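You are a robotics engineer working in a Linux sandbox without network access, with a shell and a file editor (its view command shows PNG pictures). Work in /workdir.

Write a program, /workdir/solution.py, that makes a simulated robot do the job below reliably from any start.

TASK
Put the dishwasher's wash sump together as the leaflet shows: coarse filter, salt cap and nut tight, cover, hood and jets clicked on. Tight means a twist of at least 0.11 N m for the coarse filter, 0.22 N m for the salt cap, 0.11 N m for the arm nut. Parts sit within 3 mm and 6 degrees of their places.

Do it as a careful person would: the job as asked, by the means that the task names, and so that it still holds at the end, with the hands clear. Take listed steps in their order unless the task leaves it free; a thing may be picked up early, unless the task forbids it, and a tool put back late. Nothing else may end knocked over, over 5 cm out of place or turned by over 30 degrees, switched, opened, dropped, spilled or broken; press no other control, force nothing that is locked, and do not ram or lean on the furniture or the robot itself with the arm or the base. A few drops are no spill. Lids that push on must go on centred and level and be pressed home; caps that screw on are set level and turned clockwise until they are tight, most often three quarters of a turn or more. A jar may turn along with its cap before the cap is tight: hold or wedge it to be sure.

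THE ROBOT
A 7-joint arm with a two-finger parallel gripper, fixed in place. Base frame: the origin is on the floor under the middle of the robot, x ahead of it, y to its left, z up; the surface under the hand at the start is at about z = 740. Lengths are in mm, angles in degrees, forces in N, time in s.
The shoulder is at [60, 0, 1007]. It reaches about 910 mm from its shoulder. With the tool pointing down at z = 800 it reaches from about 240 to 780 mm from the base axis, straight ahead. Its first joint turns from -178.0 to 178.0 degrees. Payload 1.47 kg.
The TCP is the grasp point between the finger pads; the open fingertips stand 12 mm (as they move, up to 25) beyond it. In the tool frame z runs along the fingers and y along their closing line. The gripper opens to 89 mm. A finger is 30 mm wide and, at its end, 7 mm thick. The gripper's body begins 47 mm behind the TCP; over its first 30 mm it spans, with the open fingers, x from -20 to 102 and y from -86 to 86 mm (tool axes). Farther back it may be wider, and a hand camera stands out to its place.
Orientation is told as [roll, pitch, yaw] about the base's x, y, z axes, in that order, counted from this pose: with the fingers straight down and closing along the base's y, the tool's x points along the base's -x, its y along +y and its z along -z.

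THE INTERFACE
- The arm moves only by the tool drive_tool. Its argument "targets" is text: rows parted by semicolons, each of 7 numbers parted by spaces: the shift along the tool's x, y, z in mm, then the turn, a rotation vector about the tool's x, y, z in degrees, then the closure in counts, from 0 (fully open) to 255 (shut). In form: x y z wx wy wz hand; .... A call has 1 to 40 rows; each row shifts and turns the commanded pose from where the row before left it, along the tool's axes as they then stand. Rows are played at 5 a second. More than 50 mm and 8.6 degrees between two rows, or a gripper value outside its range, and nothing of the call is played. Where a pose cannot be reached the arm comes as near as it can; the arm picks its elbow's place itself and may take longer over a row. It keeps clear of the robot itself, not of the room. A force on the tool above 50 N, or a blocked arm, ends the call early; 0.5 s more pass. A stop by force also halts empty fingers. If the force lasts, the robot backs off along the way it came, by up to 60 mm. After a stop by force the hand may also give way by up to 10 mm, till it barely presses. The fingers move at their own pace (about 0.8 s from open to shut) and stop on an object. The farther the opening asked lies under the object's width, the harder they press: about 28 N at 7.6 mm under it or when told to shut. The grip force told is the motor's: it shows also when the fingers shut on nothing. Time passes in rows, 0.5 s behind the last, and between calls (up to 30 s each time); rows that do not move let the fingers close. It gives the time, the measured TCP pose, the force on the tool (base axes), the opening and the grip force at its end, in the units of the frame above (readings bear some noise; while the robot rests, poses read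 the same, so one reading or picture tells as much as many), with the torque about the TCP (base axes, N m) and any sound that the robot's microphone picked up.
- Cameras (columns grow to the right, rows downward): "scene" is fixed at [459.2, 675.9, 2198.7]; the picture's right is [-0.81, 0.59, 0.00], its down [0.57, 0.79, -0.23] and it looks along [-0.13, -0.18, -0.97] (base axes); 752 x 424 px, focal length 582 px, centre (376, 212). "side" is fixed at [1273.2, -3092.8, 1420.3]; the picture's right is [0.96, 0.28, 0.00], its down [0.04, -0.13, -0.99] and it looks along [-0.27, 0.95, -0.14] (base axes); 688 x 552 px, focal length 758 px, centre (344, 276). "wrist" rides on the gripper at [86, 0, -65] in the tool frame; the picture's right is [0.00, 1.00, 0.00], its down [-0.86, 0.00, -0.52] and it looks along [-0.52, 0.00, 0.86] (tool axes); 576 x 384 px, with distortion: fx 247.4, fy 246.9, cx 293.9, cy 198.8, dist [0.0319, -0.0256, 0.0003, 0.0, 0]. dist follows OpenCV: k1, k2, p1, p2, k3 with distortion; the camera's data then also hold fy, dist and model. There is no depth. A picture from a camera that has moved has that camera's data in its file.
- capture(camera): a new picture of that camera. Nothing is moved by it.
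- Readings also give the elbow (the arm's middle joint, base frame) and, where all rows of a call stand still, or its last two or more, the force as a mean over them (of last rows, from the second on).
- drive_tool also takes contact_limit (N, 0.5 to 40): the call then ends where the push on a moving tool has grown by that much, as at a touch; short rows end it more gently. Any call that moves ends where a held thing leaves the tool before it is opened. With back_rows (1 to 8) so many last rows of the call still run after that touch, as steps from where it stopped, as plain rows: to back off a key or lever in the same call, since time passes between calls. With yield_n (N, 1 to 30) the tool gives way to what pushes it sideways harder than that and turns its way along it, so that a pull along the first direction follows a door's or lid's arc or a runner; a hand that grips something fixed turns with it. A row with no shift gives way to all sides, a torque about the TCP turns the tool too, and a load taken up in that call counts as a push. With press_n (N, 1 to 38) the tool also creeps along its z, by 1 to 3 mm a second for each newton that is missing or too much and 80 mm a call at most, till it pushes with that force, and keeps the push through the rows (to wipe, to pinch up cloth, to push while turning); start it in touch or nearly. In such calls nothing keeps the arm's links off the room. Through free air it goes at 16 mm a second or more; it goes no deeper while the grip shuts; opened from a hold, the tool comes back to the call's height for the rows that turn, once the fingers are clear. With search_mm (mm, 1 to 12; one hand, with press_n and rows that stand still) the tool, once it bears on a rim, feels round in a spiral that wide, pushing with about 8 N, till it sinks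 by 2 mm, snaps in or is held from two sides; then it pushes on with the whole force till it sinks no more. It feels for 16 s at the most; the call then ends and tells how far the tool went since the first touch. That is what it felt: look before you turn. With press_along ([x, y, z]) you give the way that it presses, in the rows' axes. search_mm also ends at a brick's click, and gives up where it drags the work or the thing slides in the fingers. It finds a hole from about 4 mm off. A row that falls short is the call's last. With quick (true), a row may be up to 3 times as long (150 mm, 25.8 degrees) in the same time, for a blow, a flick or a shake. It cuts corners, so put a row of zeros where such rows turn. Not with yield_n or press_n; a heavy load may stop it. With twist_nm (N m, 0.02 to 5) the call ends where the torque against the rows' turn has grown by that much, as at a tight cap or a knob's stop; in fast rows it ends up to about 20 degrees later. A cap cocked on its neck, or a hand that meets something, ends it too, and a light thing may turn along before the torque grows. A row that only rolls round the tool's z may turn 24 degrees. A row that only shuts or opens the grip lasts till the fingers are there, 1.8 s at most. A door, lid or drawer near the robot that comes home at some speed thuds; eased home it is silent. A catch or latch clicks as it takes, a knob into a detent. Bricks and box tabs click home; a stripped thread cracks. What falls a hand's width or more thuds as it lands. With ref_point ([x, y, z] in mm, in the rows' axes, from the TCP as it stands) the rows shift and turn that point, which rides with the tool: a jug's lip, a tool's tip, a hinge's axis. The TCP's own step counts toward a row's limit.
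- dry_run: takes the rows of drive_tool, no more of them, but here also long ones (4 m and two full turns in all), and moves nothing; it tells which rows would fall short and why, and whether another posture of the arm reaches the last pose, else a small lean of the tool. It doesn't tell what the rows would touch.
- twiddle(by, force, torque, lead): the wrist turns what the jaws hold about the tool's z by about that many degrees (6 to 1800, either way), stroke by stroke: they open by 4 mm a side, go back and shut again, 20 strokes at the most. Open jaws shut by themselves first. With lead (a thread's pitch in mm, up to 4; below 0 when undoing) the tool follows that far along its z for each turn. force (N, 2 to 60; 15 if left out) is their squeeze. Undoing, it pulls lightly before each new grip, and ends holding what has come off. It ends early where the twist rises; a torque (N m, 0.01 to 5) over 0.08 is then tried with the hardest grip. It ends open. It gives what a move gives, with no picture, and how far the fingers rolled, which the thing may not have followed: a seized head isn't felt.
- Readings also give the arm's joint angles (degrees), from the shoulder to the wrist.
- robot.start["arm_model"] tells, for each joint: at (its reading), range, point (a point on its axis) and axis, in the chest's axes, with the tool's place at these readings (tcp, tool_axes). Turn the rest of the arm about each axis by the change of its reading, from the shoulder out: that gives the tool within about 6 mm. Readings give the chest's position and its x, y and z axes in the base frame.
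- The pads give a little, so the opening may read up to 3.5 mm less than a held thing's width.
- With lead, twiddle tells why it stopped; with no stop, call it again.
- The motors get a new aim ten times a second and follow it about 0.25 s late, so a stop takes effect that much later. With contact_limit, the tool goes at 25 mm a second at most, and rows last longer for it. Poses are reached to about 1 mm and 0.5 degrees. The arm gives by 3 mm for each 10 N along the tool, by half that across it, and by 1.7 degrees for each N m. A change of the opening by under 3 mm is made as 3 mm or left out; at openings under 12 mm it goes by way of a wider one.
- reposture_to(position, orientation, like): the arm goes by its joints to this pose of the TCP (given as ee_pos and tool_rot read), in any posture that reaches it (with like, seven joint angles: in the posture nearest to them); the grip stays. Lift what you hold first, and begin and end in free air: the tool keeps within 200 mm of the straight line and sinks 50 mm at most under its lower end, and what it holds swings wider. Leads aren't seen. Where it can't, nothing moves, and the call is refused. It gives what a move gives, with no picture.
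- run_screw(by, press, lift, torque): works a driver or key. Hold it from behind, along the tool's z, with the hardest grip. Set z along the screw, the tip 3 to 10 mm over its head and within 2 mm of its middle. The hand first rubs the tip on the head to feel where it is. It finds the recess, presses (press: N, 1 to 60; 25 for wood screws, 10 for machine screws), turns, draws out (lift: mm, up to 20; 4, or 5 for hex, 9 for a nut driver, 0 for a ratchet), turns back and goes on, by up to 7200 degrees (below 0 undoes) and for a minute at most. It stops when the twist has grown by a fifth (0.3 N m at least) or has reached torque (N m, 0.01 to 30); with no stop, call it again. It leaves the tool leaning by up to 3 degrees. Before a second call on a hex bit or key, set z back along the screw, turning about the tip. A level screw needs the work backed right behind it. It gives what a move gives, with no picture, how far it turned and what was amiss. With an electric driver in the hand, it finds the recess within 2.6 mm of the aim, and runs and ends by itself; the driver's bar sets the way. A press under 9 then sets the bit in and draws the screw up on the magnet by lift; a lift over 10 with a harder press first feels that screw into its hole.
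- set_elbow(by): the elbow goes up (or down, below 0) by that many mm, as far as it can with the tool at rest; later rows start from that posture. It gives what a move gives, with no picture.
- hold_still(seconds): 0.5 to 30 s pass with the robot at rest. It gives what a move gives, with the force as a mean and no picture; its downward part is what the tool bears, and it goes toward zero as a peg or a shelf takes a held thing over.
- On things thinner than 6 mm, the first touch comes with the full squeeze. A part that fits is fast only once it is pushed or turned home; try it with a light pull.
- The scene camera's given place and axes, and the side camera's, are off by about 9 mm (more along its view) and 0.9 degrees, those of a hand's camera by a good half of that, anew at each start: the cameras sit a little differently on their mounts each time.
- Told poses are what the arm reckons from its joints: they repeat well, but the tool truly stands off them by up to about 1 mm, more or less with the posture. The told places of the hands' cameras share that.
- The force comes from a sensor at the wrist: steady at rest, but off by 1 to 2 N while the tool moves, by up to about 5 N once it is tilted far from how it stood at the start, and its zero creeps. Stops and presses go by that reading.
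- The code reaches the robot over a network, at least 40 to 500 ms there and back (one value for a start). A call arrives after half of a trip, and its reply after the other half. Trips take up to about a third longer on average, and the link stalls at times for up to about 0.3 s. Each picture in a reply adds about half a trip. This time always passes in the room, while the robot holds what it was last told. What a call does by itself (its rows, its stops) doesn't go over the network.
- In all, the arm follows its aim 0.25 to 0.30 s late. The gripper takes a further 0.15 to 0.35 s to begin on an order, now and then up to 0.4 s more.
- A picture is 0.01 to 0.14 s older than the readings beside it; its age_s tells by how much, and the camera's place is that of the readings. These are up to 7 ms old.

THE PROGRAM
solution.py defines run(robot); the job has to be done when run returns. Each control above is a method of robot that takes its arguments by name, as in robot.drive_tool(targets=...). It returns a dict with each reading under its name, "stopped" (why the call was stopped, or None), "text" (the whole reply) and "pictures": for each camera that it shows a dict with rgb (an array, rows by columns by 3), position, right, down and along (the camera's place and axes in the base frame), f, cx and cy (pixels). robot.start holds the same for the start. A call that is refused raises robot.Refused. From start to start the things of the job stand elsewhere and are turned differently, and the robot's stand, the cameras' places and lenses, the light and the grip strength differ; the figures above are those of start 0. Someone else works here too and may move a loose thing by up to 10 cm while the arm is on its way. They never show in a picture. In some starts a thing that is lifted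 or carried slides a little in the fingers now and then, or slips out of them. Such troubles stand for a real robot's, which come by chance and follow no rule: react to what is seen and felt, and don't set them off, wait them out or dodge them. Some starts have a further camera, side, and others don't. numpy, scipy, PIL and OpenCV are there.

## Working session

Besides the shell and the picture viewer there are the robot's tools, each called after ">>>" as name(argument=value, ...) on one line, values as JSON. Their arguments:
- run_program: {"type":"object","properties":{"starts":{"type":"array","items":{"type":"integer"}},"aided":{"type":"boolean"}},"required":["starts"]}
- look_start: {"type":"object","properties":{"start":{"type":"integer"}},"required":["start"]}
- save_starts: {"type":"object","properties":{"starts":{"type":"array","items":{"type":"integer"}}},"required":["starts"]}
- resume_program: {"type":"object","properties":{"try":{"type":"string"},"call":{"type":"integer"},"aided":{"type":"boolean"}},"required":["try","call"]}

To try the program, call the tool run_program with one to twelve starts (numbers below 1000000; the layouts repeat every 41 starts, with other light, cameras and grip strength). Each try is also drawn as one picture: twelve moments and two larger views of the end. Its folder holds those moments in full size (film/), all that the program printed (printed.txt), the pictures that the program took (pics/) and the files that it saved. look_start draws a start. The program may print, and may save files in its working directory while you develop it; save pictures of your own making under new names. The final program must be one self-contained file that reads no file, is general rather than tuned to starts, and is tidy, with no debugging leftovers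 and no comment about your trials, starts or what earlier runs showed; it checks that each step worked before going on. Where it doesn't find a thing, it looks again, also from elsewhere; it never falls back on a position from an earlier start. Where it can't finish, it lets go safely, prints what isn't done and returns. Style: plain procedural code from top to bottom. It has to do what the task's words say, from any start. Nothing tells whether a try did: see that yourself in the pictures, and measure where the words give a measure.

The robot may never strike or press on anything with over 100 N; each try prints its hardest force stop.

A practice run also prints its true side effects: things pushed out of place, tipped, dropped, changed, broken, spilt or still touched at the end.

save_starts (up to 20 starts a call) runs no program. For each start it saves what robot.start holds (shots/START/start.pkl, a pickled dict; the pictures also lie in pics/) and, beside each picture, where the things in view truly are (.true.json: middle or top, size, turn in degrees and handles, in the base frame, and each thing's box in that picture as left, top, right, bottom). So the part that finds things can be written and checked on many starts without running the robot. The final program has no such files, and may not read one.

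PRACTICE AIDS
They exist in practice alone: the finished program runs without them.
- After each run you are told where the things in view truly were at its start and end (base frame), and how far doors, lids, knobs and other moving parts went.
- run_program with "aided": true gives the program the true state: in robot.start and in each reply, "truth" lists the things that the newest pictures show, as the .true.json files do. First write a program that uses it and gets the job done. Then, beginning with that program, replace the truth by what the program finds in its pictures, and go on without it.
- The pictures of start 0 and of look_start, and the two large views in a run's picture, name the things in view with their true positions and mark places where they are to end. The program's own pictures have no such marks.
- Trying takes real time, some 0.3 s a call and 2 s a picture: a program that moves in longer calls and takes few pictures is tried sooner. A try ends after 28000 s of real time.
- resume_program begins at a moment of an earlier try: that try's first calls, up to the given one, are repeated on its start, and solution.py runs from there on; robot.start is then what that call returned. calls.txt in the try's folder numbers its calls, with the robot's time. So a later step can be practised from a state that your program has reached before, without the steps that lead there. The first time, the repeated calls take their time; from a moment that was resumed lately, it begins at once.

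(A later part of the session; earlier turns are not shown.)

```bash
cd /workdir; sed -n 420,900p solution.py
```

```text
    u, v, z, radius = np.repeat([BOSSES[name] for name in names], len(angles), axis=0).T
    signs = np.repeat([name != "tower" for name in names], len(angles)).astype(int)
    return on_sump(u, v, z, sump) + radius[:, None] * outward, np.cross(UP, outward), outward, signs


def calibrate(views, spans):
    """Fit the camera's mount and the sump's pose to the rims; returns the share of edges that agree."""
    names = list(BOSSES)
    for span in spans:
        points, tangents, outward, signs = rim_points(names, W.sump)
        edges = [find_edges(view, points, tangents, outward, signs, span) for view in views]

        def errors(x):
            model = rim_points(names, x[6:])[0]
            parts = [((project(view, model, x[:6]) - pixels) * normals).sum(1)[strength > 0]
                     for view, (pixels, normals, strength) in zip(views, edges)]
            return np.concatenate(parts + [x[:3] / 1.5, x[3:6] / 15, np.full(3000, x[8] - TABLE_Z)])

        fit = least_squares(errors, np.r_[W.mount, W.sump], loss="cauchy", f_scale=max(0.4, span / 6), max_nfev=15)
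        W.mount, W.sump = fit.x[:6], fit.x[6:]
    return (abs(fit.fun[:-3006]) < 0.6).sum() / (len(views) * len(points))


def align_views(views):
    """A first mount and sump pose that explain where each picture puts the sump; False if they disagree."""
    rims = np.array(list(BOSSES.values())).T[:3]
    seen = [(view, project(view, on_sump(*rims, sump))) for view, (score, sump) in zip(views, map(detect_sump, views))
            if score > 0.3 and np.linalg.norm(sump[:2] - W.sump[:2]) < 40 and abs(wrap(sump[3] - W.sump[3])) < 12]
    if len(seen) < 4:
        return False

    def errors(x):
        parts = [(project(view, on_sump(*rims, x[6:]), x[:6]) - pixels).ravel() for view, pixels in seen]
        return np.concatenate(parts + [x[:3] / 0.3, x[3:6] / 2, [(x[8] - TABLE_Z) * 3]])

    fit = least_squares(errors, np.r_[W.mount, W.sump], loss="soft_l1")
    W.mount, W.sump = fit.x[:6], fit.x[6:]
    return True


def find_sump():
    """Look over the table until the sump shows, then walk round it; returns the views of that walk."""
    first = bearing(W.position)
    reposture(SHOULDER + 400 * direction(first) + 70 * UP, tool_axes(first, LOOK_LEAN))
    best = (-1.0, None)
    for distance, angle in ((450, 25), (450, -10), (450, 55), (350, 10), (550, 40), (400, -45), (400, 85), (500, 0)):
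        move(SHOULDER + distance * direction(angle) + 50 * UP, angle, LOOK_LEAN)
        raise_elbow()
        best = max(best, detect_sump(look()), key=lambda found: found[0])
        if best[0] > 0.45 or (angle >= 40 and best[0] > 0.35):
            W.sump, best, views = best[1], (-1.0, None), []
            for swing, lean, distance in ((0, 0, 260), (-70, 25, 220), (-140, 0, 250), (-40, -10, 260),
                                          (70, 25, 220), (130, 0, 250)):
                heading = bearing(W.sump) + swing
                move(pose_to_see(on_sump(0, -10, 45), distance, heading, lean), heading, lean)
                raise_elbow()
                views.append(look())
            if align_views(views) and calibrate(views, (4, 3, 2, 1.5)) > 0.4:
                return views
            W.mount = np.zeros(6)
    raise Mishap("the sump was not found")


def measure_sump(views):
    """Look at the sump from close by, to learn its pose and how the camera truly sits on the hand."""
    for u, v, z, heading in ((-15, 70, 90, 130), (10, 85, 90, 70), (50, -17, 150, 0), (-55, -40, 85, 0),
                             (45, -105, 90, -60), (-50, -70, 85, -125)):
        travel(on_sump(u, v, z), W.sump[3] + heading, 0)
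        views.append(look())
    for view in views:
        mask_fingers(view)
    agreement = calibrate(views, (3, 2, 1.5, 1.5))
    if agreement < 0.3:
        raise Mishap("the sump's rims could not be measured")


def find_rim(boss, view):
    """The middle of a boss's rim, where this picture shows it."""
    points, tangents, outward, signs = rim_points([boss], W.sump)
    shift = np.zeros(3)
    for span in (3, 2, 1.5):
        found, normals, strength = find_edges(view, points + shift, tangents, outward, signs, span)

        def errors(x):
            return np.r_[((project(view, points + [*x, 0]) - found) * normals).sum(1)[strength > 0], x / 2]

        shift[:2] = least_squares(errors, shift[:2], loss="cauchy", f_scale=0.5).x
    return on_sump(*BOSSES[boss][:3]) + shift


# ---------------------------------------------------------------- matching shapes to pictures

def turned(angle, axis=UP):
    return cv2.Rodrigues(np.radians(angle) * np.asarray(axis, float))[0]


def make_thing(kind, foot, axes=np.eye(3)):
    return SimpleNamespace(kind=kind, foot=np.array(foot, float), axes=axes)


def size_of(kind):
    """A part's largest radius and its height."""
    return np.max(PROFILES[kind], axis=0)


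def middle(thing):
    return thing.foot + size_of(thing.kind)[1] / 2 * thing.axes[:, 2]


def tilt_of(thing):
    return np.degrees(np.arccos(np.clip(thing.axes[2, 2], -1, 1)))


def azimuth(vector):
    return np.degrees(np.arctan2(vector[1], vector[0]))


def swung(thing, turn):
    """The thing as it would be after that turn about its middle."""
    return make_thing(thing.kind, middle(thing) + turn @ (thing.foot - middle(thing)), turn @ thing.axes)


def pointed(thing, way):
    """The thing as it would be after the least turn that points its axis that way."""
    return swung(thing, Rotation.align_vectors([way], [thing.axes[:, 2]])[0].as_matrix())


def flipped(thing):
    return swung(thing, turned(180, thing.axes[:, 0]))


def circle(radius, height, count, x=0.0):
    """Points on a level circle, and their tangents."""
    angles = np.linspace(0, 2 * np.pi, count, endpoint=False)
    outward = np.column_stack([np.cos(angles), np.sin(angles), 0 * angles])
    return radius * outward + [x, 0, height], np.cross(UP, outward)


@lru_cache(maxsize=None)
def section(kind):
    """The inside of a part's half section, as a picture with 4 pixels to the mm."""
    inside = np.zeros((260, 260), np.uint8)
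    cv2.fillPoly(inside, [np.round((np.array(PROFILES[kind]) + [0, 2]) * 64).astype(np.int32)], 1, shift=4)
    inside[:, :2] = inside[:, 2:3]
    return cv2.erode(inside, np.ones((3, 3), np.uint8))


def shows(kind, points, sight):
    """Which points of a part its own body does not hide from an eye in that direction."""
    ray = points[:, None] + sight * np.arange(0.7, 2 * max(size_of(kind)), 1.0)[:, None]
    rows, columns = (ray[..., 2] + 2) * 4 + 0.5, np.hypot(ray[..., 0], ray[..., 1]) * 4 + 0.5
    return ~section(kind)[np.clip(rows.astype(int), 0, 259), np.clip(columns.astype(int), 0, 259)].any(1)


@lru_cache(maxsize=None)
def round_outline(kind, slope, distance):
    """What an eye toward +x sees of a round part: edge points, their tangents and surface points."""
    eye = size_of(kind)[1] / 2 * UP + distance * np.array([np.cos(np.radians(slope)), 0, np.sin(np.radians(slope))])
    corners, edges, skin = np.array(PROFILES[kind], float), [], []
    for (r, z), (dr, dz) in zip(corners, np.roll(corners, -1, axis=0) - corners):
        if r > 0:
            edges.append(circle(r, z, int(np.clip(2 * r, 12, 48))))
        cosine = (dz * r + dr * (eye[2] - z)) / (dz * eye[0] + 1e-9)
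        if dz > 3 and r > 0 and abs(cosine) < 1:
            for side in (-1, 1):
                outward = np.array([cosine, side * np.sqrt(1 - cosine ** 2), 0])
                steps = np.linspace(0, 1, int(dz / 3) + 2)[1:-1, None]
                edges.append(((r + steps * dr) * outward + (z + steps * dz) * UP,
                              np.tile((dr * outward + dz * UP) / np.hypot(dr, dz), (len(steps), 1))))
        if r + dr / 2 > 2 and dz >= -0.5:
            skin.append(circle(r + dr / 2, z + dz / 2, 16)[0])
    points, tangents = (np.concatenate(pieces) for pieces in zip(*edges))
    skin = np.concatenate(skin)
    seen = shows(kind, points, unit(eye - points)[:, None])
    return points[seen], tangents[seen], skin[shows(kind, skin, unit(eye - skin)[:, None])]


@lru_cache(maxsize=None)
def blade_outline():
    """Edge points and tangents of the spray arm's blades, nozzles and pegs."""
    x = np.r_[-136:-25:4.0, 28:137:4.0]
    edges = [(np.column_stack([x, side * (20.3 - 0.0636 * abs(x)), 0 * x + 16]),
              np.column_stack([1 + 0 * x, -side * 0.0636 * np.sign(x), 0 * x])) for side in (-1, 1)]
    edges += [circle(1.8, 16, 8, x) for x in NOZZLES] + [circle(4.3, 24, 14, x) for x in PEGS]
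    return tuple(np.concatenate(pieces) for pieces in zip(*edges))


def outline(thing, view):
    """The thing's edge points, their tangents and its surface points that face the view."""
    eye = (camera(view)[1] - middle(thing)) @ thing.axes
    slope = np.degrees(np.arctan2(eye[2], np.hypot(*eye[:2])))
    distance = 1.2 ** round(np.log(np.linalg.norm(eye)) / np.log(1.2))
    shape = round_outline(thing.kind, min(2 * round(slope / 2), 89), distance)
    facing = thing.axes @ turned(np.degrees(np.arctan2(eye[1], eye[0])))
    points, tangents, skin = (part @ facing.T for part in shape)
    if thing.kind == "spray arm":
        on_top = points @ thing.axes[:, 2] > 9
        points, tangents = (np.concatenate([hub[on_top], blade @ thing.axes.T])
                            for hub, blade in zip((points, tangents), blade_outline()))
    if hasattr(thing, "shown"):
        keep = thing.shown(points @ thing.axes)
        points, tangents = points[keep], tangents[keep]
    return thing.foot + points, tangents, thing.foot + skin


def shifted_pixels(view, points, shifts):
    pixels = project(view, points)
    slopes = np.stack([project(view, points + step) - pixels for step in np.eye(3)])
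    return pixels + (shifts @ slopes.reshape(3, -1)).reshape(len(shifts), -1, 2)


def edge_score(thing, views, shifts=np.zeros((1, 3))):
    """How well the pictures' edges follow the thing's outline (1 at best), for each shift of it."""
    total = seen = count = 0
    for view in views:
        points, tangents, _ = outline(thing, view)
        along = project(view, points + 0.1 * tangents) - project(view, points)
        angle = 2 * np.arctan2(along[:, 1], along[:, 0])
        values = sample(view.edges, shifted_pixels(view, points, shifts))
        total = total + values[..., 0] @ np.cos(angle) + values[..., 1] @ np.sin(angle)
        seen, count = seen + values[..., 2].sum(1), max(count, len(points))
    return total / np.maximum(seen + 0.1 * count, 0.5 * count)


def level_shifts(span, step):
    u, v = np.meshgrid(*2 * [np.arange(-span, span + 0.01, step)])
    return on_sump(u.ravel(), v.ravel()) - W.sump[:3]


def refine(thing, views, shifts, turns=(), spans=(2.5, 1.5, 1.5)):
    """Fit the thing's pose to the pictures' edges, along and about the given directions only."""
    twists = np.array([[*shift, 0, 0, 0] for shift in shifts] + [[0, 0, 0, *np.radians(turn)] for turn in turns])
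    for span in spans:
        centre, rows, errors = middle(thing), [], []
        for view in views:
            points, tangents, _ = outline(thing, view)
            found, normals, strength = find_edges(view, points, tangents, UP, 0, span)
            pixels, good = project(view, points), strength > 0.15
            moved = points + twists[:, None, :3] + np.cross(twists[:, None, 3:], points - centre)
            rows.append(((project(view, moved) - pixels) * normals).sum(2).T[good])
            errors.append(((found - pixels) * normals).sum(1)[good])
        rows, errors, step = np.concatenate(rows), np.concatenate(errors), np.zeros(len(twists))
        for _ in range(6):
            weighted = rows.T / (1 + ((errors - rows @ step) / (0.3 * span)) ** 2)
            step = np.linalg.solve(weighted @ rows + 0.3 * np.eye(len(twists)), weighted @ errors)
        shift, turn = np.split(step @ twists, 2)
        turn = cv2.Rodrigues(turn)[0]
        thing.foot, thing.axes = centre + shift + turn @ (thing.foot - centre), turn @ thing.axes
    thing.score = edge_score(thing, views)[0]
    return thing


# ---------------------------------------------------------------- finding the parts

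def add_tints(view, table=None):
    """Give the view its colours against those of the table, which are taken from the view if not given."""
    logs = np.log(cv2.GaussianBlur(view.rgb.astype(np.float32), (0, 0), 0.8) + 8)
    tints = logs @ np.array([[1 / 3, 1, -0.5], [1 / 3, 0, 1], [1 / 3, -1, -0.5]], np.float32)
    if table is None:
        pixels = project(view, on_sump(*np.mgrid[-200:160:8, -370:340:8]).reshape(-1, 3))
        table = np.median(sample(tints, pixels)[sample(view.clear, pixels) > 0.5], axis=0)
    view.table = table
    view.tints = np.dstack([(tints - table) * view.clear[..., None], view.clear])
    return view


def likeness(kind, tints, slack=1.0):
    """How well these colours suit a kind of part, from 0 to 1."""
    colour = np.array(COLOURS[kind])
    spread = slack * (np.array([0.25, 0.12, 0.05]) + 0.2 * np.linalg.norm(colour[1:]) * np.array([0.3, 1, 0.6]))
    return np.exp(-0.5 * (((tints - colour) / spread) ** 2).sum(-1))


def colour_score(thing, views, shifts=np.zeros((1, 3))):
    """How well the pictures' colour suits the thing (1 at best), for each shift of it."""
    total = sum(sample(view.tints, shifted_pixels(view, outline(thing, view)[2], shifts)).sum(1) for view in views)
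    return likeness(thing.kind, total[:, :3] / (total[:, 3:] + 1e-3)) * (total[:, 3] > 3)


def best_match(choices, views, shifts):
    """The likeliest of these poses of a thing, each tried at all the shifts."""
    scores = np.array([edge_score(choice, views, shifts) * colour_score(choice, views, shifts) ** 0.2
                       for choice in choices])
    index, shift = np.unravel_index(scores.argmax(), scores.shape)
    best = make_thing(choices[index].kind, choices[index].foot + shifts[shift], choices[index].axes)
    best.score = scores.max()
    return best


def grid_of(*lines):
    """All sums of one vector from each line; a line is a direction, how far it goes either way, and its step."""
    shifts = np.zeros((1, 3))
    for way, span, step in lines:
        shifts = (shifts[:, None] + np.arange(-span, span + 0.01, step)[:, None] * way).reshape(-1, 3)
    return shifts


def views_of(point, views, margin=15):
    size = np.array(views[0].rgb.shape[1::-1])
    return [view for view in views if (abs(project(view, point) - size / 2) < size / 2 + margin).all()]


def peg_evidence(arm, views):
    """Above zero where the middle peg is on the arm's +x blade; on the other, three nozzles look alike."""
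    patch, total = grid_of((arm.axes[:, 0], 5, 0.5), (arm.axes[:, 1], 5, 0.5)) + 16 * arm.axes[:, 2], 0.0
    for view in views:
        for side in (-1, 1):
            along = side * np.array([NOZZLES[3], PEGS[1], NOZZLES[4]])
            pixels = project(view, arm.foot + patch + along[:, None, None] * arm.axes[:, 0])
            if sample(view.clear, pixels).min() > 0.9:
                inner, spot, outer = (values - np.median(values) for values in sample(view.tone, pixels).mean(2))
                nozzle = (inner + outer) / 2
                if inner @ outer > 0.5 * np.linalg.norm(inner) * np.linalg.norm(outer):
                    oddness = ((spot - nozzle) ** 2).sum() / (nozzle ** 2).sum()
                    total += side * np.clip(np.log(oddness / 0.3), -1.5, 1.5)
    return total


def turn_arm(arm, views, angles):
    """Turn the spray arm about its hub to where its blades and pegs are seen."""
    choices = [make_thing(arm.kind, arm.foot, turned(angle) @ arm.axes) for angle in angles]
    arm.axes = max(choices, key=lambda choice: edge_score(choice, views)[0]).axes
    refine(arm, views, np.eye(3)[:2], [UP])
    if peg_evidence(arm, views) < 0:
        arm.axes = arm.axes @ turned(180)
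    return refine(arm, views, np.eye(3)[:2], [UP])


def candidates(kind, heights, places, views, count):
    """The likeliest spots for a part that stands upright within 20 mm of the places, at one of these heights."""
    shifts, found = level_shifts(20, 2), []
    for place in places:
        near = views_of(place, views)
        for height in heights if near else []:
            thing = make_thing(kind, place + height * UP)
            thing.shown = lambda points: np.hypot(*points.T[:2]) < 60
            colour = colour_score(thing, near, shifts)
            if colour.max() > 0.2:
                likely = shifts[colour > 0.2]
                scores = edge_score(thing, near, likely) * colour[colour > 0.2] ** 0.2
                found.append((scores.max(), make_thing(kind, thing.foot + likely[scores.argmax()])))
    best = [thing for _, thing in sorted(found, key=lambda entry: -entry[0])[:count]]
    for thing in best:
        near = views_of(thing.foot, views, 60)
        if kind == "spray arm":
            turn_arm(thing, near, np.arange(0, 180, 1.5))
        else:
            refine(thing, near, np.eye(3)[:2])
        thing.score *= colour_score(thing, near)[0] ** 0.2
    return sorted(best, key=lambda thing: -thing.score)


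def footprint(thing):
    """Upright columns that cover the thing, as rows of x, y, radius and the height of the top."""
    radius, height = size_of(thing.kind)
    if thing.kind == "spray arm":
        along = np.linspace(-136, 136, 19)
        centres = middle(thing) + along[:, None] * thing.axes[:, 0]
        return np.column_stack([centres[:, :2], 21.7 - 0.07 * abs(along), centres[:, 2] + 15])
    upright, flat = abs(thing.axes[2, 2]), np.hypot(*thing.axes[:2, 2])
    x, y, z = middle(thing)
    return np.array([[x, y, np.hypot(radius, flat * height / 2), z + upright * height / 2 + flat * radius]])


def overlap(one, other):
    a, b = footprint(one), footprint(other)
    return (np.linalg.norm(a[:, None, :2] - b[:, :2], axis=2) < a[:, None, 2] + b[:, 2] - 5).any()


def mistaken(thing):
    """Whether a match rests on the edges of a part that is known to be there."""
    own = points_of(thing)
    return any((cKDTree(points_of(other)).query(own)[0] < 4.5).mean() > 0.42
               or np.linalg.norm(middle(thing) - middle(other)) < 9
               for other in W.loose + W.fitted if other.kind not in SEALS)


def find_leaflet(views):
    """The middle of the leaflet's lower edge in the sump's frame, and its turn."""
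    along = np.r_[np.linspace(-205, 205, 42), np.repeat([-210, 210], 14)]
    up = np.r_[np.zeros(42), np.tile(np.linspace(5, 135, 14), 2)]
    inward = np.array([[0, 1]] * 42 + [[1, 0]] * 14 + [[-1, 0]] * 14)
    u, v = np.mgrid[130:250:2.5, -70:120:3.0].reshape(2, -1)
    best = (-1.0, None)
    for turn in np.arange(-14.0, 14.1, 1.0):
        sheet = np.array([direction(W.sump[3] + turn + 90), 0.454 * direction(W.sump[3] + turn) + 0.891 * UP])
        contrast = 0
        for view in views:
            outside, inside = (sample(view.tints, shifted_pixels(
                view, on_sump(190, 0) + (np.column_stack([along, up]) + side * inward) @ sheet,
                on_sump(u - 190, v) - W.sump[:3])) for side in (-2.5, 2.5))
            seen = (outside[..., 3] > 0.99) & (inside[..., 3] > 0.99)
            contrast = contrast + (seen * np.clip((inside - outside) @ [0.3, -1, 2, 0], -0.2, 0.2)).sum(1)
        index = contrast.argmax()
        best = max(best, (contrast[index], (u[index], v[index], turn)))
    return best[1]


def find_parts(views, wanted, least=0.22):
    """Share out the likeliest spots on the table among the wanted kinds of part."""
    u, v = np.mgrid[-200:281:40, -360:341:40].reshape(2, -1)
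    off_sump = (abs(u) > 55) | (abs(v) > 90)
    spots = []
    for kind in set(wanted):
        heights = (REST_HEIGHT, 0) if kind in RINGS else (0,)
        spots += candidates(kind, heights, on_sump(u[off_sump], v[off_sump]), views, 4 + 2 * wanted.count(kind))
    found = []
    for spot in sorted(spots, key=lambda thing: -thing.score):
        u, v, _ = in_sump(spot.foot)
        if (spot.score > least and (abs(u) > 75 or abs(v) > 110)
                and sum(thing.kind == spot.kind for thing in found) < wanted.count(spot.kind)
                and not any(overlap(spot, thing) for thing in found + W.loose)):
            found.append(spot)
    return found


def look_down(u, v, distance=300):
    """A view of the table from straight above that point."""
    heading = W.sump[3]
    poses = [(pose_to_see(on_sump(u, v), distance, heading, lean), heading, lean) for lean in (LOOK_LEAN, 24, 16, 8, 0)]
    travel(*next((pose for pose in poses if in_reach(pose[0], tool_axes(*pose[1:]), 14)), poses[-1]), FULL_OPENING)
    return add_tints(look())


def survey(shift=0):
    """Pictures from above of the whole work area."""
    return [look_down(u + shift, v + shift)
            for u, v in ((-110, -250), (90, -250), (90, 0), (90, 250), (-110, 250), (-110, 0), (-10, -40))]


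def find_rest():
    """The rails that the rings lie on, as points."""
    rings = {thing.kind: thing.foot for thing in W.loose if thing.kind in RINGS and in_sump(thing.foot)[2] > 5}
    if len(rings) < 2:
        return np.zeros((0, 3))
    order = [kind for kind in RINGS if kind in rings]
    along = unit(rings[order[0]] - rings[order[-1]])
    centre = rings[order[0]] - {"pump seal": 79, "salt seal": -5}[order[0]] * along
    return np.array([centre + a * along + b * np.cross(UP, along)
                     for a in np.arange(-108, 109, 4) for b in (-11, 0, 11)])


def take_stock():
    """Find the leaflet and the loose parts, as they stand at the start."""
    W.first_views = survey()
    W.leaflet = find_leaflet(W.first_views)
    W.table = np.median([view.table for view in W.first_views], axis=0)
    W.loose = find_parts(W.first_views, list(PROFILES) + 2 * ["spray jet"])
    W.first_stock = [make_thing(thing.kind, thing.foot, thing.axes) for thing in W.loose]
    W.rest = find_rest()


# ---------------------------------------------------------------- keeping clear of things

def column(x, y, radius, top):
    """Points on the side and the top of an upright cylinder that stands on the table."""
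    count = max(8, int(radius))
    rings = [circle(radius, z, count)[0] for z in np.arange(top, W.sump[2], -10.0)]
    rings += [circle(r, top, count)[0] for r in np.arange(radius - 8, 0, -8.0)]
    return np.concatenate(rings) + [x, y, 0]


def block(u0, u1, v0, v1, top, spacing):
    """Points on a block that stands on the table, square to the sump."""
    u, v, z = np.meshgrid(*(np.linspace(a, b, int((b - a) / spacing) + 2) for a, b in ((u0, u1), (v0, v1), (0, top))))
    skin = (u == u0) | (u == u1) | (v == v0) | (v == v1) | (z == top)
    return on_sump(u[skin], v[skin], z[skin])


def points_of(thing):
    """Points on the outside of a part."""
    radius, height = size_of(thing.kind)
    corners = [corner for corner in PROFILES[thing.kind] if corner[0] > 0]
    corners += [((r + r2) / 2, (z + z2) / 2) for (r, z), (r2, z2) in zip(corners, corners[1:])
                if max(abs(r2 - r), z2 - z) > 12]
    points = [circle(r, z, max(12, int(r)))[0] for r, z in corners] + [circle(radius / 2, height, 6)[0]]
    if thing.kind == "impeller":
        points.append(circle(16, 14, 16)[0])
    if thing.kind == "spray arm":
        points += [[[x, side * (20.5 - 0.064 * abs(x)), z] for x in np.linspace(-145, 145, 37)
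                    for side in (-1, 1) for z in (0, 16)], [[x, 0, 24] for x in PEGS]]
```

View /workdir/runs/037_start53/film.png

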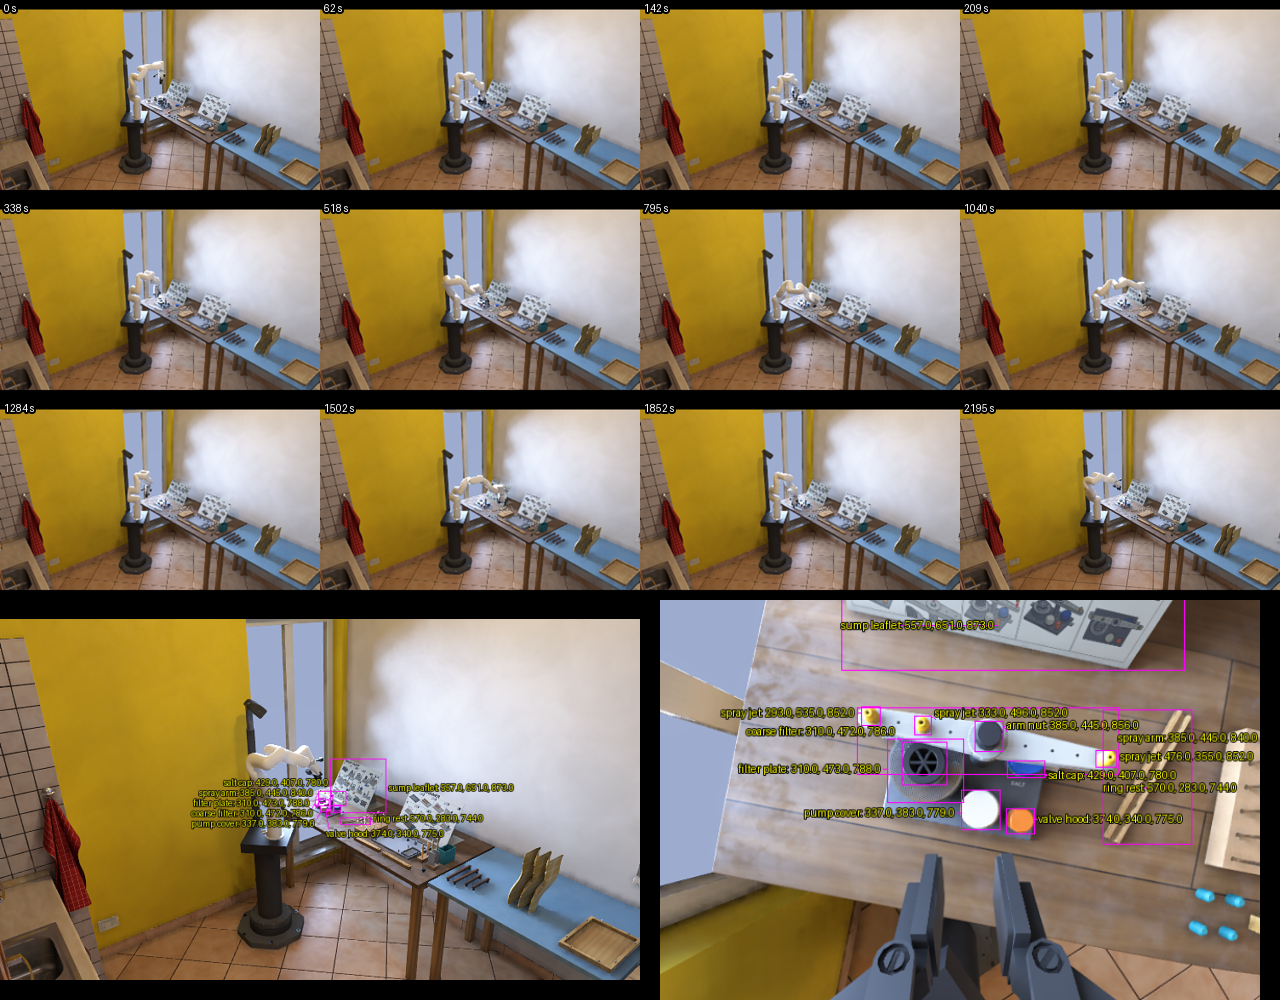

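```bash
cd /workdir; sed -n 900,1420p solution.py
```

```text
                    for side in (-1, 1) for z in (0, 16)], [[x, 0, 24] for x in PEGS]]
    return thing.foot + np.concatenate(points) @ thing.axes.T


def room_points():
    """The sump, the leaflet, the wall and the neighbouring kit."""
    points = [column(*on_sump(*BOSSES[name][:2])[:2], radius, W.sump[2] + top) for name, radius, top in COLUMNS]
    points += [block(*box) for box in BLOCKS]
    u, v, turn = W.leaflet
    along, up, back = np.meshgrid(np.linspace(-212, 212, 36), np.linspace(0, 265, 24), [0, 0.5, 1])
    keep = (back == 0) | (abs(along) == 212)
    depth = 0.51 * up + back * (193 - 0.728 * up)
    points.append(on_sump(u, v) + depth[keep, None] * direction(W.sump[3] + turn)
                  + along[keep, None] * direction(W.sump[3] + turn + 90) + up[keep, None] * UP)
    return np.concatenate(points + [W.rest])


def obstacles(but=None):
    return np.concatenate([room_points()] + [points_of(thing) for thing in W.loose + W.fitted if thing is not but])


def hand_boxes(opening):
    """The hand as boxes in the tool's frame, on the +y side: lowest and highest corners."""
    y, tip = opening / 2, tip_length(opening)
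    return np.array([[[-15.5, y, tip - 41], [15.5, y + 7.5, tip]],
                     [[-9, y, tip - 41], [9, y + 14, tip - 9]],
                     [[-17, y, tip - 60], [17, y + 24, tip - 41]],
                     [[-20, 0, -77], [20, y + 42, tip - 55]],
                     [[-20, 0, -110], [102, 52, -47]],
                     [[-48, 0, -260], [48, 62, -77]],
                     [[-70, 0, -320], [70, 70, -200]]])


def clearance(points, position, axes, openings):
    """The least distance between the hand, at any of these openings, and the points."""
    local = (points - position) @ axes
    local[:, 1] = abs(local[:, 1])
    local = local[(local[:, 0] > -90) & (local[:, 0] < 125) & (local[:, 1] < 110) & (local[:, 2] < 50)]
    boxes = np.concatenate([hand_boxes(opening) for opening in openings])
    outside = np.maximum(boxes[:, None, 0] - local, local - boxes[:, None, 1])
    return (np.linalg.norm(np.maximum(outside, 0), axis=2) + np.minimum(outside.max(2), 0)).min(initial=20.0)


def carried(position=None, axes=None):
    """The held part as it stands with the tool in that pose (or in its present one)."""
    position, axes = measured_pose() if position is None else (position, axes)
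    return make_thing(W.held.kind, position + axes @ W.held.foot, axes @ W.held.axes)


def hand_depth(axes, opening):
    """How far the hand reaches under the TCP."""
    tip = tip_length(opening)
    corners = np.array([[-15.5, 0, tip], [15.5, 0, tip], [102, 0, -47], [-20, 0, tip - 55], [-48, 0, -77]])
    return -(corners @ axes[2]).min()


def part_depth(held, axes):
    """How far a held part reaches under the TCP."""
    return -(points_of(held) @ axes[2]).min()


def depth_under_tcp(axes):
    return max(hand_depth(axes, W.reading["width"]), part_depth(W.held, axes) if W.held else 0)


def room_on_way(poses, points, opening):
    """The least clearance of the hand and of what it holds along these poses, up to 10 mm."""
    points = points[points[:, 2] > min(position[2] - depth_under_tcp(axes) for position, axes in poses[::4]) - 15]
    room = min(clearance(points, *pose, [opening]) for pose in poses)
    if W.held:
        swept = np.concatenate([position + points_of(W.held) @ axes.T for position, axes in poses])
        room = min(room, cKDTree(points).query(swept, distance_upper_bound=20)[0].min())
    return min(room, 10) - 8 * (not all(in_reach(*pose, spare=0) for pose in poses[::2]))


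def lifted(position, heading, lean, level):
    """The pose straight over this one at that height, or as near under it as the arm gets."""
    for height in np.arange(level, position[2], -10.0):
        if height < position[2] + 60 or in_reach(np.array([*position[:2], height]), tool_axes(heading, lean), 3):
            return np.array([*position[:2], height]), heading, lean
    return position, heading, lean


def stops_between(start, end, level, detour):
    """The corners of a way at that height or over it; a detour turns the hand in the middle of the arm's reach."""
    start, end = lifted(*start, level), lifted(*end, level)
    if not detour:
        return [start, end]
    angle = bearing((start[0] + end[0]) / 2)
    place = SHOULDER + 400 * direction(angle) + (max(start[0][2], end[0][2], level) - SHOULDER[2]) * UP
    turning = [(place, heading + angle - bearing(position), lean) for position, heading, lean in (start, end)]
    return [start, *turning, end]


def plan_way(position, heading, lean, opening):
    """The corners of the lowest way to a pose that clears everything, or None."""
    start, points = (W.position, *heading_and_lean(W.axes)), obstacles()
    floor = W.sump[2] + CARRY_HEIGHT + max(depth_under_tcp(W.axes), depth_under_tcp(tool_axes(heading, lean)))
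    room, best = min(1, room_on_way([(W.position, W.axes)], points, opening) - 1), None
    for detour in (False, True):
        for level in floor + np.arange(0, 200, 15.0):
            stops = stops_between(start, (position, heading, lean), level, detour)
            poses = [pose for here, there in zip(stops, stops[1:]) for pose in path_from(*here, *there, 12)]
            found = room_on_way(poses, points, opening)
            if found > room + 0.5:
                room, best = found, stops
            if room > 9:
                break
        if room > 6:
            break
    return best


def travel(position, heading, lean, opening=None):
    """Go up, across and down to a pose."""
    end = (np.array(position, float), heading, lean)
    stops = plan_way(*end, opening or W.reading["width"])
    if stops is None:
        raise NoWay("there is no clear way for the hand")
    if stops[0][0][2] > W.position[2] + 1:
        go(path_from(W.position, *stops[0][1:], *stops[0], 25))
    if opening is not None:
        W.closure = counts(opening)
    for here, there in zip(stops, stops[1:]):
        poses = path_from(*here, *there, 40)
        leg = int(np.ceil(len(poses) / (1 + abs(bearing(here[0]) - bearing(there[0])) // 35)))
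        for first in range(0, len(poses), leg):
            go(poses[first:first + leg])
            raise_elbow()
    if W.position[2] > end[0][2] + 1:
        go(path_from(*stops[-1], *end, 25))


def go(poses):
    """Drive through free air, where any stop is a mishap."""
    for _ in range(3):
        stopped = drive(poses)
        if stopped:
            raise Mishap("the arm was stopped: " + stopped)
        if np.linalg.norm(measured_pose()[0] - W.position) < 6:
            return
        goal = W.position, *heading_and_lean(W.axes)
        W.position, W.axes = measured_pose()
        poses = path_from(W.position, *heading_and_lean(W.axes), *goal, 15)
    raise Mishap("the arm fell short of its pose")


def pose_margin(points, position, axes, openings):
    """The room round the hand on its way down to a pose; below zero where it cannot get there."""
    if not all(in_reach(position + rise * UP, axes) for rise in (0, 70)):
        return -99.0
    return min(clearance(points, position + rise * UP, axes, openings) for rise in (0, 30, 60))


def withdraw():
    """Rise over the work and take up a well-bent posture, with the camera looking down."""
    heading = bearing(W.sump)
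    position = SHOULDER + 430 * direction(heading) + 20 * UP
    try:
        travel(position, heading, LOOK_LEAN)
    finally:
        if W.position[2] > W.sump[2] + 180:
            reposture(position, tool_axes(heading, LOOK_LEAN))


# ---------------------------------------------------------------- finding a part that was moved or dropped

def covered(view, things):
    """The pixels that these things take up in a view."""
    mask = np.zeros(view.clear.shape, np.uint8)
    for thing in things:
        if thing.kind in SEALS:
            ring = thing.foot + circle(size_of(thing.kind)[0] - 2, 2, 24)[0] @ thing.axes.T
            cv2.polylines(mask, [np.round(project(view, ring)).astype(np.int32)], True, 1, 4)
        else:
            cv2.fillConvexPoly(mask, cv2.convexHull(np.round(project(view, points_of(thing))).astype(np.int32)), 1)
    return cv2.dilate(mask, np.ones((5, 5), np.uint8))


def edge_strength(view):
    return np.sqrt((view.gx ** 2 + view.gy ** 2).mean(2))


def evidence(kind, view, before):
    """For each pixel, whether it shows the part: an edge that is new, near its colour, and on no other part."""
    table = on_sump(*np.mgrid[-200:201:40, -360:361:40].reshape(2, -1))
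    table = table[in_picture(view, table)]
    warp = cv2.findHomography(project(before, table), project(view, table))[0]
    old = np.where(before.clear > 0, edge_strength(before) * (1 - covered(before, W.first_stock)), 9)
    old = cv2.warpPerspective(cv2.dilate(old, np.ones((3, 3), np.uint8)), warp, old.shape[::-1], borderValue=9)
    strength = edge_strength(view)
    found = np.clip(2 * (strength - 1.5 * old - np.median(strength)), 0, 1) * view.clear
    found *= 0.2 + cv2.dilate(likeness(kind, view.tints[..., :3], 1.5), np.ones((5, 5), np.uint8))
    found *= 1 - 0.85 * covered(view, W.loose + W.fitted)
    return cv2.GaussianBlur(np.dstack([found, view.clear]), (0, 0), 2 + 0.5 * size_of(kind)[0])


def likely_places(kind, views, count):
    """Where the part's middle may be, by all the views together."""
    radius, height = size_of(kind)
    span = np.hypot(radius, height / 2)
    places = on_sump(*np.mgrid[-212:290:4, -420:346:4, min(radius, height / 2):125:6].reshape(3, -1))
    gap = cKDTree(obstacles()).query(places, distance_upper_bound=span + 3)[0]
    places = places[((places[:, 2] < W.sump[2] + span) | (gap < span + 3)) & (gap > min(radius, height / 2) - 4)]
    padded = np.concatenate([places, places[:-len(places) % 1000]]).reshape(-1, 1000, 3)
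    total = sum(sample(evidence(kind, view, before), project(view, padded)) * in_picture(view, padded)[..., None]
                for view, before in zip(views, W.first_views)).reshape(-1, 2)[:len(places)]
    scores, found = total[:, 0] / (total[:, 1] + 0.7), []
    for _ in range(count):
        found.append(places[scores.argmax()])
        scores[np.linalg.norm(places[:, :2] - found[-1][:2], axis=1) < span + 10] = 0
    return found


def in_picture(view, points):
    size = np.array(view.rgb.shape[1::-1])
    return (abs(project(view, points) - size / 2) < size / 2).all(-1)


def look_round(place, count=3):
    """Close views of a place from different sides."""
    points, poses = obstacles(), []
    points = points[np.linalg.norm(points[:, :2] - place[:2], axis=1) < 400]
    tree = cKDTree(points)
    for heading in bearing(place) + np.arange(-150, 151, 30.0):
        for lean in (-10, 5, 20, 35):
            for distance in (185, 215, 250):
                position, axes = pose_to_see(place, distance, heading, lean), tool_axes(heading, lean)
                if (position[2] - hand_depth(axes, 40) > W.sump[2] + CARRY_HEIGHT
                        and pose_margin(points, position, axes, [FULL_OPENING]) > 12):
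                    sight = axes @ [0.518, 0, -0.856]
                    hidden = tree.query(place + np.arange(24, 130, 4.0)[:, None] * sight)[0].min() < 7
                    poses.append((sight, 0.002 * distance + hidden, (position, heading, lean)))
                    break
    chosen = []
    for _ in range(min(count, len(poses))):
        chosen.append(max(poses, key=lambda pose: min([np.linalg.norm(pose[0] - other[0]) for other in chosen],
                                                      default=-pose[0][2]) - pose[1]))
    views = []
    for _, _, pose in sorted(chosen, key=lambda entry: entry[2][1]):
        try:
            travel(*pose, FULL_OPENING)
        except NoWay:
            continue
        views.append(add_tints(look(), W.table))
    return views


def softened(view, width):
    return SimpleNamespace(**{**vars(view), "edges": cv2.GaussianBlur(view.edges, (0, 0), width)})


def all_attitudes(kind):
    """Turns that point a round part's axis in all directions, about 12 degrees apart."""
    return [turned(swing) @ turned(tilt, [0, 1, 0]) for tilt in np.arange(0, 91 if kind in ONE_WAY_UP else 181, 11.25)
            for swing in np.linspace(0, 360, 1 + int(30 * np.sin(np.radians(tilt))), endpoint=False)]


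def settle(thing, views):
    """Fit all of a thing's pose, and make it exact where it evidently stands on the table."""
    refine(thing, views, np.eye(3), np.eye(3) if thing.kind == "spray arm" else thing.axes.T[:2], (5, 4, 3, 2, 1.5))
    if thing.kind in REVERSIBLE and tilt_of(thing) > 90:
        thing = flipped(thing)
    low = points_of(thing)[:, 2].min() - W.sump[2]
    if low < 3.5:
        if np.hypot(*thing.axes[:2, 2]) * max(size_of(thing.kind)[0], 14) < 3.3:
            thing = pointed(thing, np.sign(thing.axes[2, 2]) * UP)
        thing.foot = thing.foot + (W.sump[2] - points_of(thing)[:, 2].min()) * UP
    refine(thing, views, np.eye(3)[:2], [UP] if thing.kind == "spray arm" or 1 < tilt_of(thing) < 179 else [])
    thing.score *= colour_score(thing, views)[0] ** 0.1
    return thing


def match_any_way(kind, place, views):
    """The pose of a round part near a place, whichever way it lies."""
    step = 1.8 + 0.09 * size_of(kind)[0]
    soft = [softened(view, 0.8 * step) for view in views]
    shifts = grid_of(*((way, 4 * step, step) for way in np.eye(3)))
    upright, rough = make_thing(kind, place - size_of(kind)[1] / 2 * UP), []
    for attitude in all_attitudes(kind):
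        thing = swung(upright, attitude)
        above = points_of(thing)[:, 2].min() + shifts[:, 2] > W.sump[2] - 1 - step
        if above.any():
            rough.append(best_match([thing], soft, shifts[above]))
    rough = sorted(rough, key=lambda thing: -thing.score)[:14]
    soft = [softened(view, 1.2) for view in views]
    fits = [settle(best_match([thing], soft, shifts / 4), views) for thing in rough]
    best = max(fits, key=lambda thing: thing.score, default=None)
    if best and kind not in ONE_WAY_UP:
        other = settle(best_match([flipped(best)], soft, shifts / 3), views)
        best = max(best, other, key=lambda thing: thing.score)
    return best


def inspect(kind, place):
    """Look at a place from close by; returns the part as it lies there, or None."""
    views = look_round(place)
    thing = match_any_way(kind, place, views) if views else None
    return thing if thing and thing.score > 0.36 and not mistaken(thing) else None


def hunt_arm(views):
    """The spray arm, on the table or across other things."""
    places = on_sump(*np.mgrid[-200:241:40, -340:341:40].reshape(2, -1))
    for arm in candidates("spray arm", (0, 15, 30, 45, 60), places, views, 10)[:2]:
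        close = views_of(arm.foot, views, 60) + look_round(middle(arm))
        pitches = [swung(arm, turned(pitch, arm.axes[:, 1])) for pitch in np.arange(-30, 31, 2.0)]
        arm = best_match(pitches, [softened(view, 1.5) for view in close], grid_of(*((way, 8, 2) for way in np.eye(3))))
        arm = turn_arm(settle(arm, close), close, [0])
        if arm.score > 0.28:
            return arm
    return None


def hunt(kind, views, first):
    """Look closely at three places where a part seems to be, from that one of the likeliest on; returns it, or None."""
    if kind == "spray arm":
        return hunt_arm(views)
    found = []
    for place in likely_places(kind, views, first + 3)[first:]:
        thing = inspect(kind, place)
        if thing:
            failures = sum(np.linalg.norm(tried[:2] - thing.foot[:2]) < 40 for tried, _ in W.blocked)
            thing.score *= 0.6 ** max(0, failures - 1)
            found.append(thing)
            if thing.score > 0.4:
                break
    return max(found, key=lambda thing: thing.score, default=None)


def still_there(thing, views):
    near, least = views_of(middle(thing), views), 0.15 if thing.kind == "impeller" else 0.25
    return not near or best_match([thing], near, level_shifts(2, 1)).score > least


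def missing_kinds():
    missing = list(PROFILES) + 2 * ["spray jet"]
    for thing in W.loose + W.fitted:
        missing.remove(thing.kind)
    return missing


def look_again(needed):
    """Check that the loose parts lie where they did, and find those that do not; the needed kind must turn up."""
    views = survey()
    W.loose = [thing for thing in W.loose if still_there(thing, views)]
    moved = [kind for kind in missing_kinds() if kind not in W.tumbled]
    W.loose += find_parts(views, moved)
    W.tumbled.update(moved)
    for first, shift in ((0, -35), (3, 30)):
        for kind in missing_kinds():
            if not first or kind == needed:
                W.loose += filter(None, [hunt(kind, views, first)])
        if not any(thing.kind == needed for thing in W.loose):
            W.loose += find_parts(survey(shift), [needed], 0.3)
        if any(thing.kind == needed for thing in W.loose):
            return
    raise NotFound("the %s was not found" % needed)


# ---------------------------------------------------------------- choosing a grasp

def is_upright(thing):
    return tilt_of(thing) < (55 if thing.kind in SEALS else 7)


def on_rest(thing):
    return thing.kind in RINGS and cKDTree(W.rest).query(thing.foot)[0] < 15


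def grasp_position(thing, axes):
    """Where the TCP has to be to grip an upright part with the tool at these axes."""
    width, tips, _ = GRIPS[thing.kind]
    point, slant = thing.foot, axes[2, 0]
    inset = min(8.0, 40 * abs(slant))
    if thing.kind in SEALS:
        normal, inset = thing.axes[:, 2], 6.0
        point = point + (size_of(thing.kind)[0] - 2) * unit(axes[:, 1] - (axes[:, 1] @ normal) * normal) + axes[:, 1]
    height = max(point[2] + tips - 2.5 * on_rest(thing), W.sump[2] + 0.5) + (15 - inset) * abs(slant)
    return np.array([*point[:2], height]) + np.sign(slant) * inset * axes[:, 0] - tip_length(width) * axes[:, 2]


def make_grasp(cost, thing, heading, lean, position, width, play, ready=False):
    """A way to grip a part across that width, with that much play; a ready one lets the part be fitted."""
    return SimpleNamespace(cost=cost, thing=thing, heading=heading, lean=lean, position=position,
                           width=width, gap=width + play, ready=ready)


def in_tool(thing, position, axes):
    return make_thing(thing.kind, (thing.foot - position) @ axes, axes.T @ thing.axes)


def upright_lean(held):
    """The lean at which a held part is upright."""
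    middle_lean = np.mean(LEAN_RANGE)
    return middle_lean + wrap(np.degrees(np.arctan2(held.axes[0, 2], -held.axes[2, 2])) - middle_lean)


def tilt_at(held, lean):
    return np.degrees(np.arccos(np.clip(tool_axes(0, lean)[2] @ held.axes[:, 2], -1, 1)))


def righting_angle(kind):
    """A part that is let go at a smaller tilt falls back on its foot."""
    return min(32.0, 0.75 * np.degrees(np.arctan2(2 * PROFILES[kind][1][0], size_of(kind)[1])))


def standing_leans(held, tilt_before):
    """Leans at which to put a held part down, as (cost, lean): upright or else on its side, with little to fall."""
    on_side, choices = NO_HEADWAY if tilt_before < 125 else 12, []
    for lean in set(np.clip(upright_lean(held) + np.arange(-224, 225, 7.0), *LEAN_RANGE)):
        axes, tilt = tool_axes(0, lean), tilt_at(held, lean)
        fall = max(0.0, hand_depth(axes, GRIPS[held.kind][0]) - part_depth(held, axes))
        cost = tilt / 4 if tilt < righting_angle(held.kind) else on_side + abs(tilt - 90) / 3
        choices.append((cost + fall + abs(lean) / 100, lean))
    return sorted(choices)


def upright_grasps(thing, easy):
    """Ways to grip a part that stands upright."""
    headings, leans, play = bearing(thing.foot) + np.arange(-150, 151, 10.0), (0, 10, -10, 20, -20, 30, 38, 45), 11
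    swing, weight = wrap(heading_and_lean(W.axes)[0] - bearing(W.position)), 1 / 120
    if thing.kind == "spray arm":
        headings = azimuth(thing.axes[:, 0]) + np.array([0, 180])
    if thing.kind in SEALS:
        leans, play, swing, weight = (SEAL_LEAN, -SEAL_LEAN, 20, -20, 50), 8.5, SEALS[thing.kind], 1 / 25
    grasps = []
    for lean, heading in product(leans[:1] if easy else leans, headings):
        cost = weight * abs(wrap(heading - bearing(thing.foot)) - swing) + abs(lean - leans[0]) / 20
        if lean != leans[0]:
            cost += 20 if thing.kind in SEALS else 6
        grasps.append(make_grasp(cost, thing, heading, lean, grasp_position(thing, tool_axes(heading, lean)),
                                 GRIPS[thing.kind][0], play, ready=lean == leans[0] and tilt_of(thing) < 2))
    return grasps


def righting_grasps(thing):
    """Ways to grip a part that has tipped over, such that a change of the lean stands it up or helps to."""
    width, _, height = GRIPS[thing.kind]
    if thing.kind == "impeller":
        width = 2 * size_of(thing.kind)[0]
    headings = azimuth(thing.axes[:, 0 if thing.kind == "spray arm" else 2]) + np.array([0, 180])
    turns, weight = (0, -12, 12), 0.3
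    if not (25 < tilt_of(thing) < 155 or thing.kind == "spray arm"):
        turns, weight = np.arange(-75, 91, 15), 0.2 * np.sin(np.radians(tilt_of(thing)))
    own, point, grasps = points_of(thing), thing.foot + height * thing.axes[:, 2], []
    for lean, heading, side, depth in product(np.linspace(*LEAN_RANGE, 15), headings, (-11, -6, 0, 6, 11), (3, 6, 10)):
        axes, offset = tool_axes(heading, lean), np.array([side, 0, tip_length(width) - depth])
        position = point - axes @ offset
        if (position[2] - hand_depth(axes, width) > W.sump[2] + 1
                and all(clearance(own, position + rise * UP, axes, [width + play]) > 0
                        for rise, play in ((0, 5), (0, 13), (10, 13), (20, 13)))):
            cost = standing_leans(in_tool(thing, position, axes), tilt_of(thing))[0][0]
            cost += abs(side) / 6 + (10 - depth) / 3
            grasps += [make_grasp(cost + weight * abs(turn), thing, heading + turn, lean,
                                  point - tool_axes(heading + turn, lean) @ offset, width, 15) for turn in turns]
    return grasps


def other_grasps(thing):
    """Ways to grip a part across any of its widths, only to take it to where there is more room."""
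    own, grasps = points_of(thing), []
    for heading, lean in product(bearing(thing.foot) + np.arange(-150, 151, 15.0), (0, -20, 20, 40, 55)):
        axes = tool_axes(heading, lean)
        x, y, z = (own @ axes).T
        for depth, side in product((9, 14, 20, 26, 32), (0, -9, 9)):
            between = z < z.min() + depth
            width, centre = np.ptp(y[between]), (y[between].min() + y[between].max()) / 2
            touched = between & (abs(y - centre) > width / 2 - 1.5)
            position = axes @ [x[touched].mean() + side, centre, z.min() + depth - tip_length(width)]
            if (width < min(70, np.ptp(y[z < z.min() + depth - 3]) + 2)
                    and position[2] - hand_depth(axes, width) > W.sump[2] + 1):
                cost = NO_HEADWAY + abs(lean) / 20 + abs(side) / 6 + width / 4 + 0.3 * abs(np.ptp(z) - depth)
                grasps.append(make_grasp(cost, thing, heading, lean, position, width, 10))
    return grasps


def plan_grasp(thing, extra=(), easy=False):
    """The best way to grip a part, or None where there is no room.

    An easy grasp is straight from above, or stands a tipped part up."""
    points = np.concatenate([obstacles(but=thing), *extra])
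    points = points[np.linalg.norm(points[:, :2] - thing.foot[:2], axis=1) < 400]
    grasps = [] if easy or (thing.kind in SEALS and is_upright(thing)) else other_grasps(thing)
    if is_upright(thing):
        grasps += upright_grasps(thing, easy)
    elif thing.kind not in SEALS:
        grasps += righting_grasps(thing) + (righting_grasps(flipped(thing)) if thing.kind in REVERSIBLE else [])
    best_value, best = -np.inf, None
    for grasp in sorted(grasps, key=lambda grasp: grasp.cost):
        if 13 - grasp.cost < best_value or (easy and grasp.cost > NO_HEADWAY):
            break
        room = pose_margin(points, grasp.position, tool_axes(grasp.heading, grasp.lean), (grasp.width, grasp.gap))
        failures = sum(np.linalg.norm(grasp.position - place) < 15 and abs(wrap(grasp.heading - way)) < 35
                       for place, way in W.blocked)
        value = min(room, 9) + 2 * min(room, 2) - grasp.cost - 8 * failures
        if room > (-2.6 if on_rest(thing) else 0.5) and value > best_value:
            best_value, best = value, grasp
    return best


# ---------------------------------------------------------------- picking up and setting down

def locate(thing):
    """Look at an upright part from where the hand is, and set its place right; False if it is not there."""
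    view = add_tints(look(), W.table)
    shifts = level_shifts(18, 0.75)
    thing.foot = thing.foot + shifts[edge_score(thing, [view], shifts).argmax()]
    if thing.kind == "spray arm":
        turn_arm(thing, [view], np.arange(-9, 9.1, 1.0))
    else:
        refine(thing, [view], np.eye(3)[:2])
    return thing.score > 0.3


def lower(height, limit=3.0, step=1.5):
    """Go gently till the TCP is at that height or something is touched; True at a touch."""
    position, axes = W.position, W.axes
    stopped = move([*position[:2], height], step=step, contact_limit=limit)
    if stopped:
        W.position, W.axes = np.array([*position[:2], W.position[2]]), axes
```

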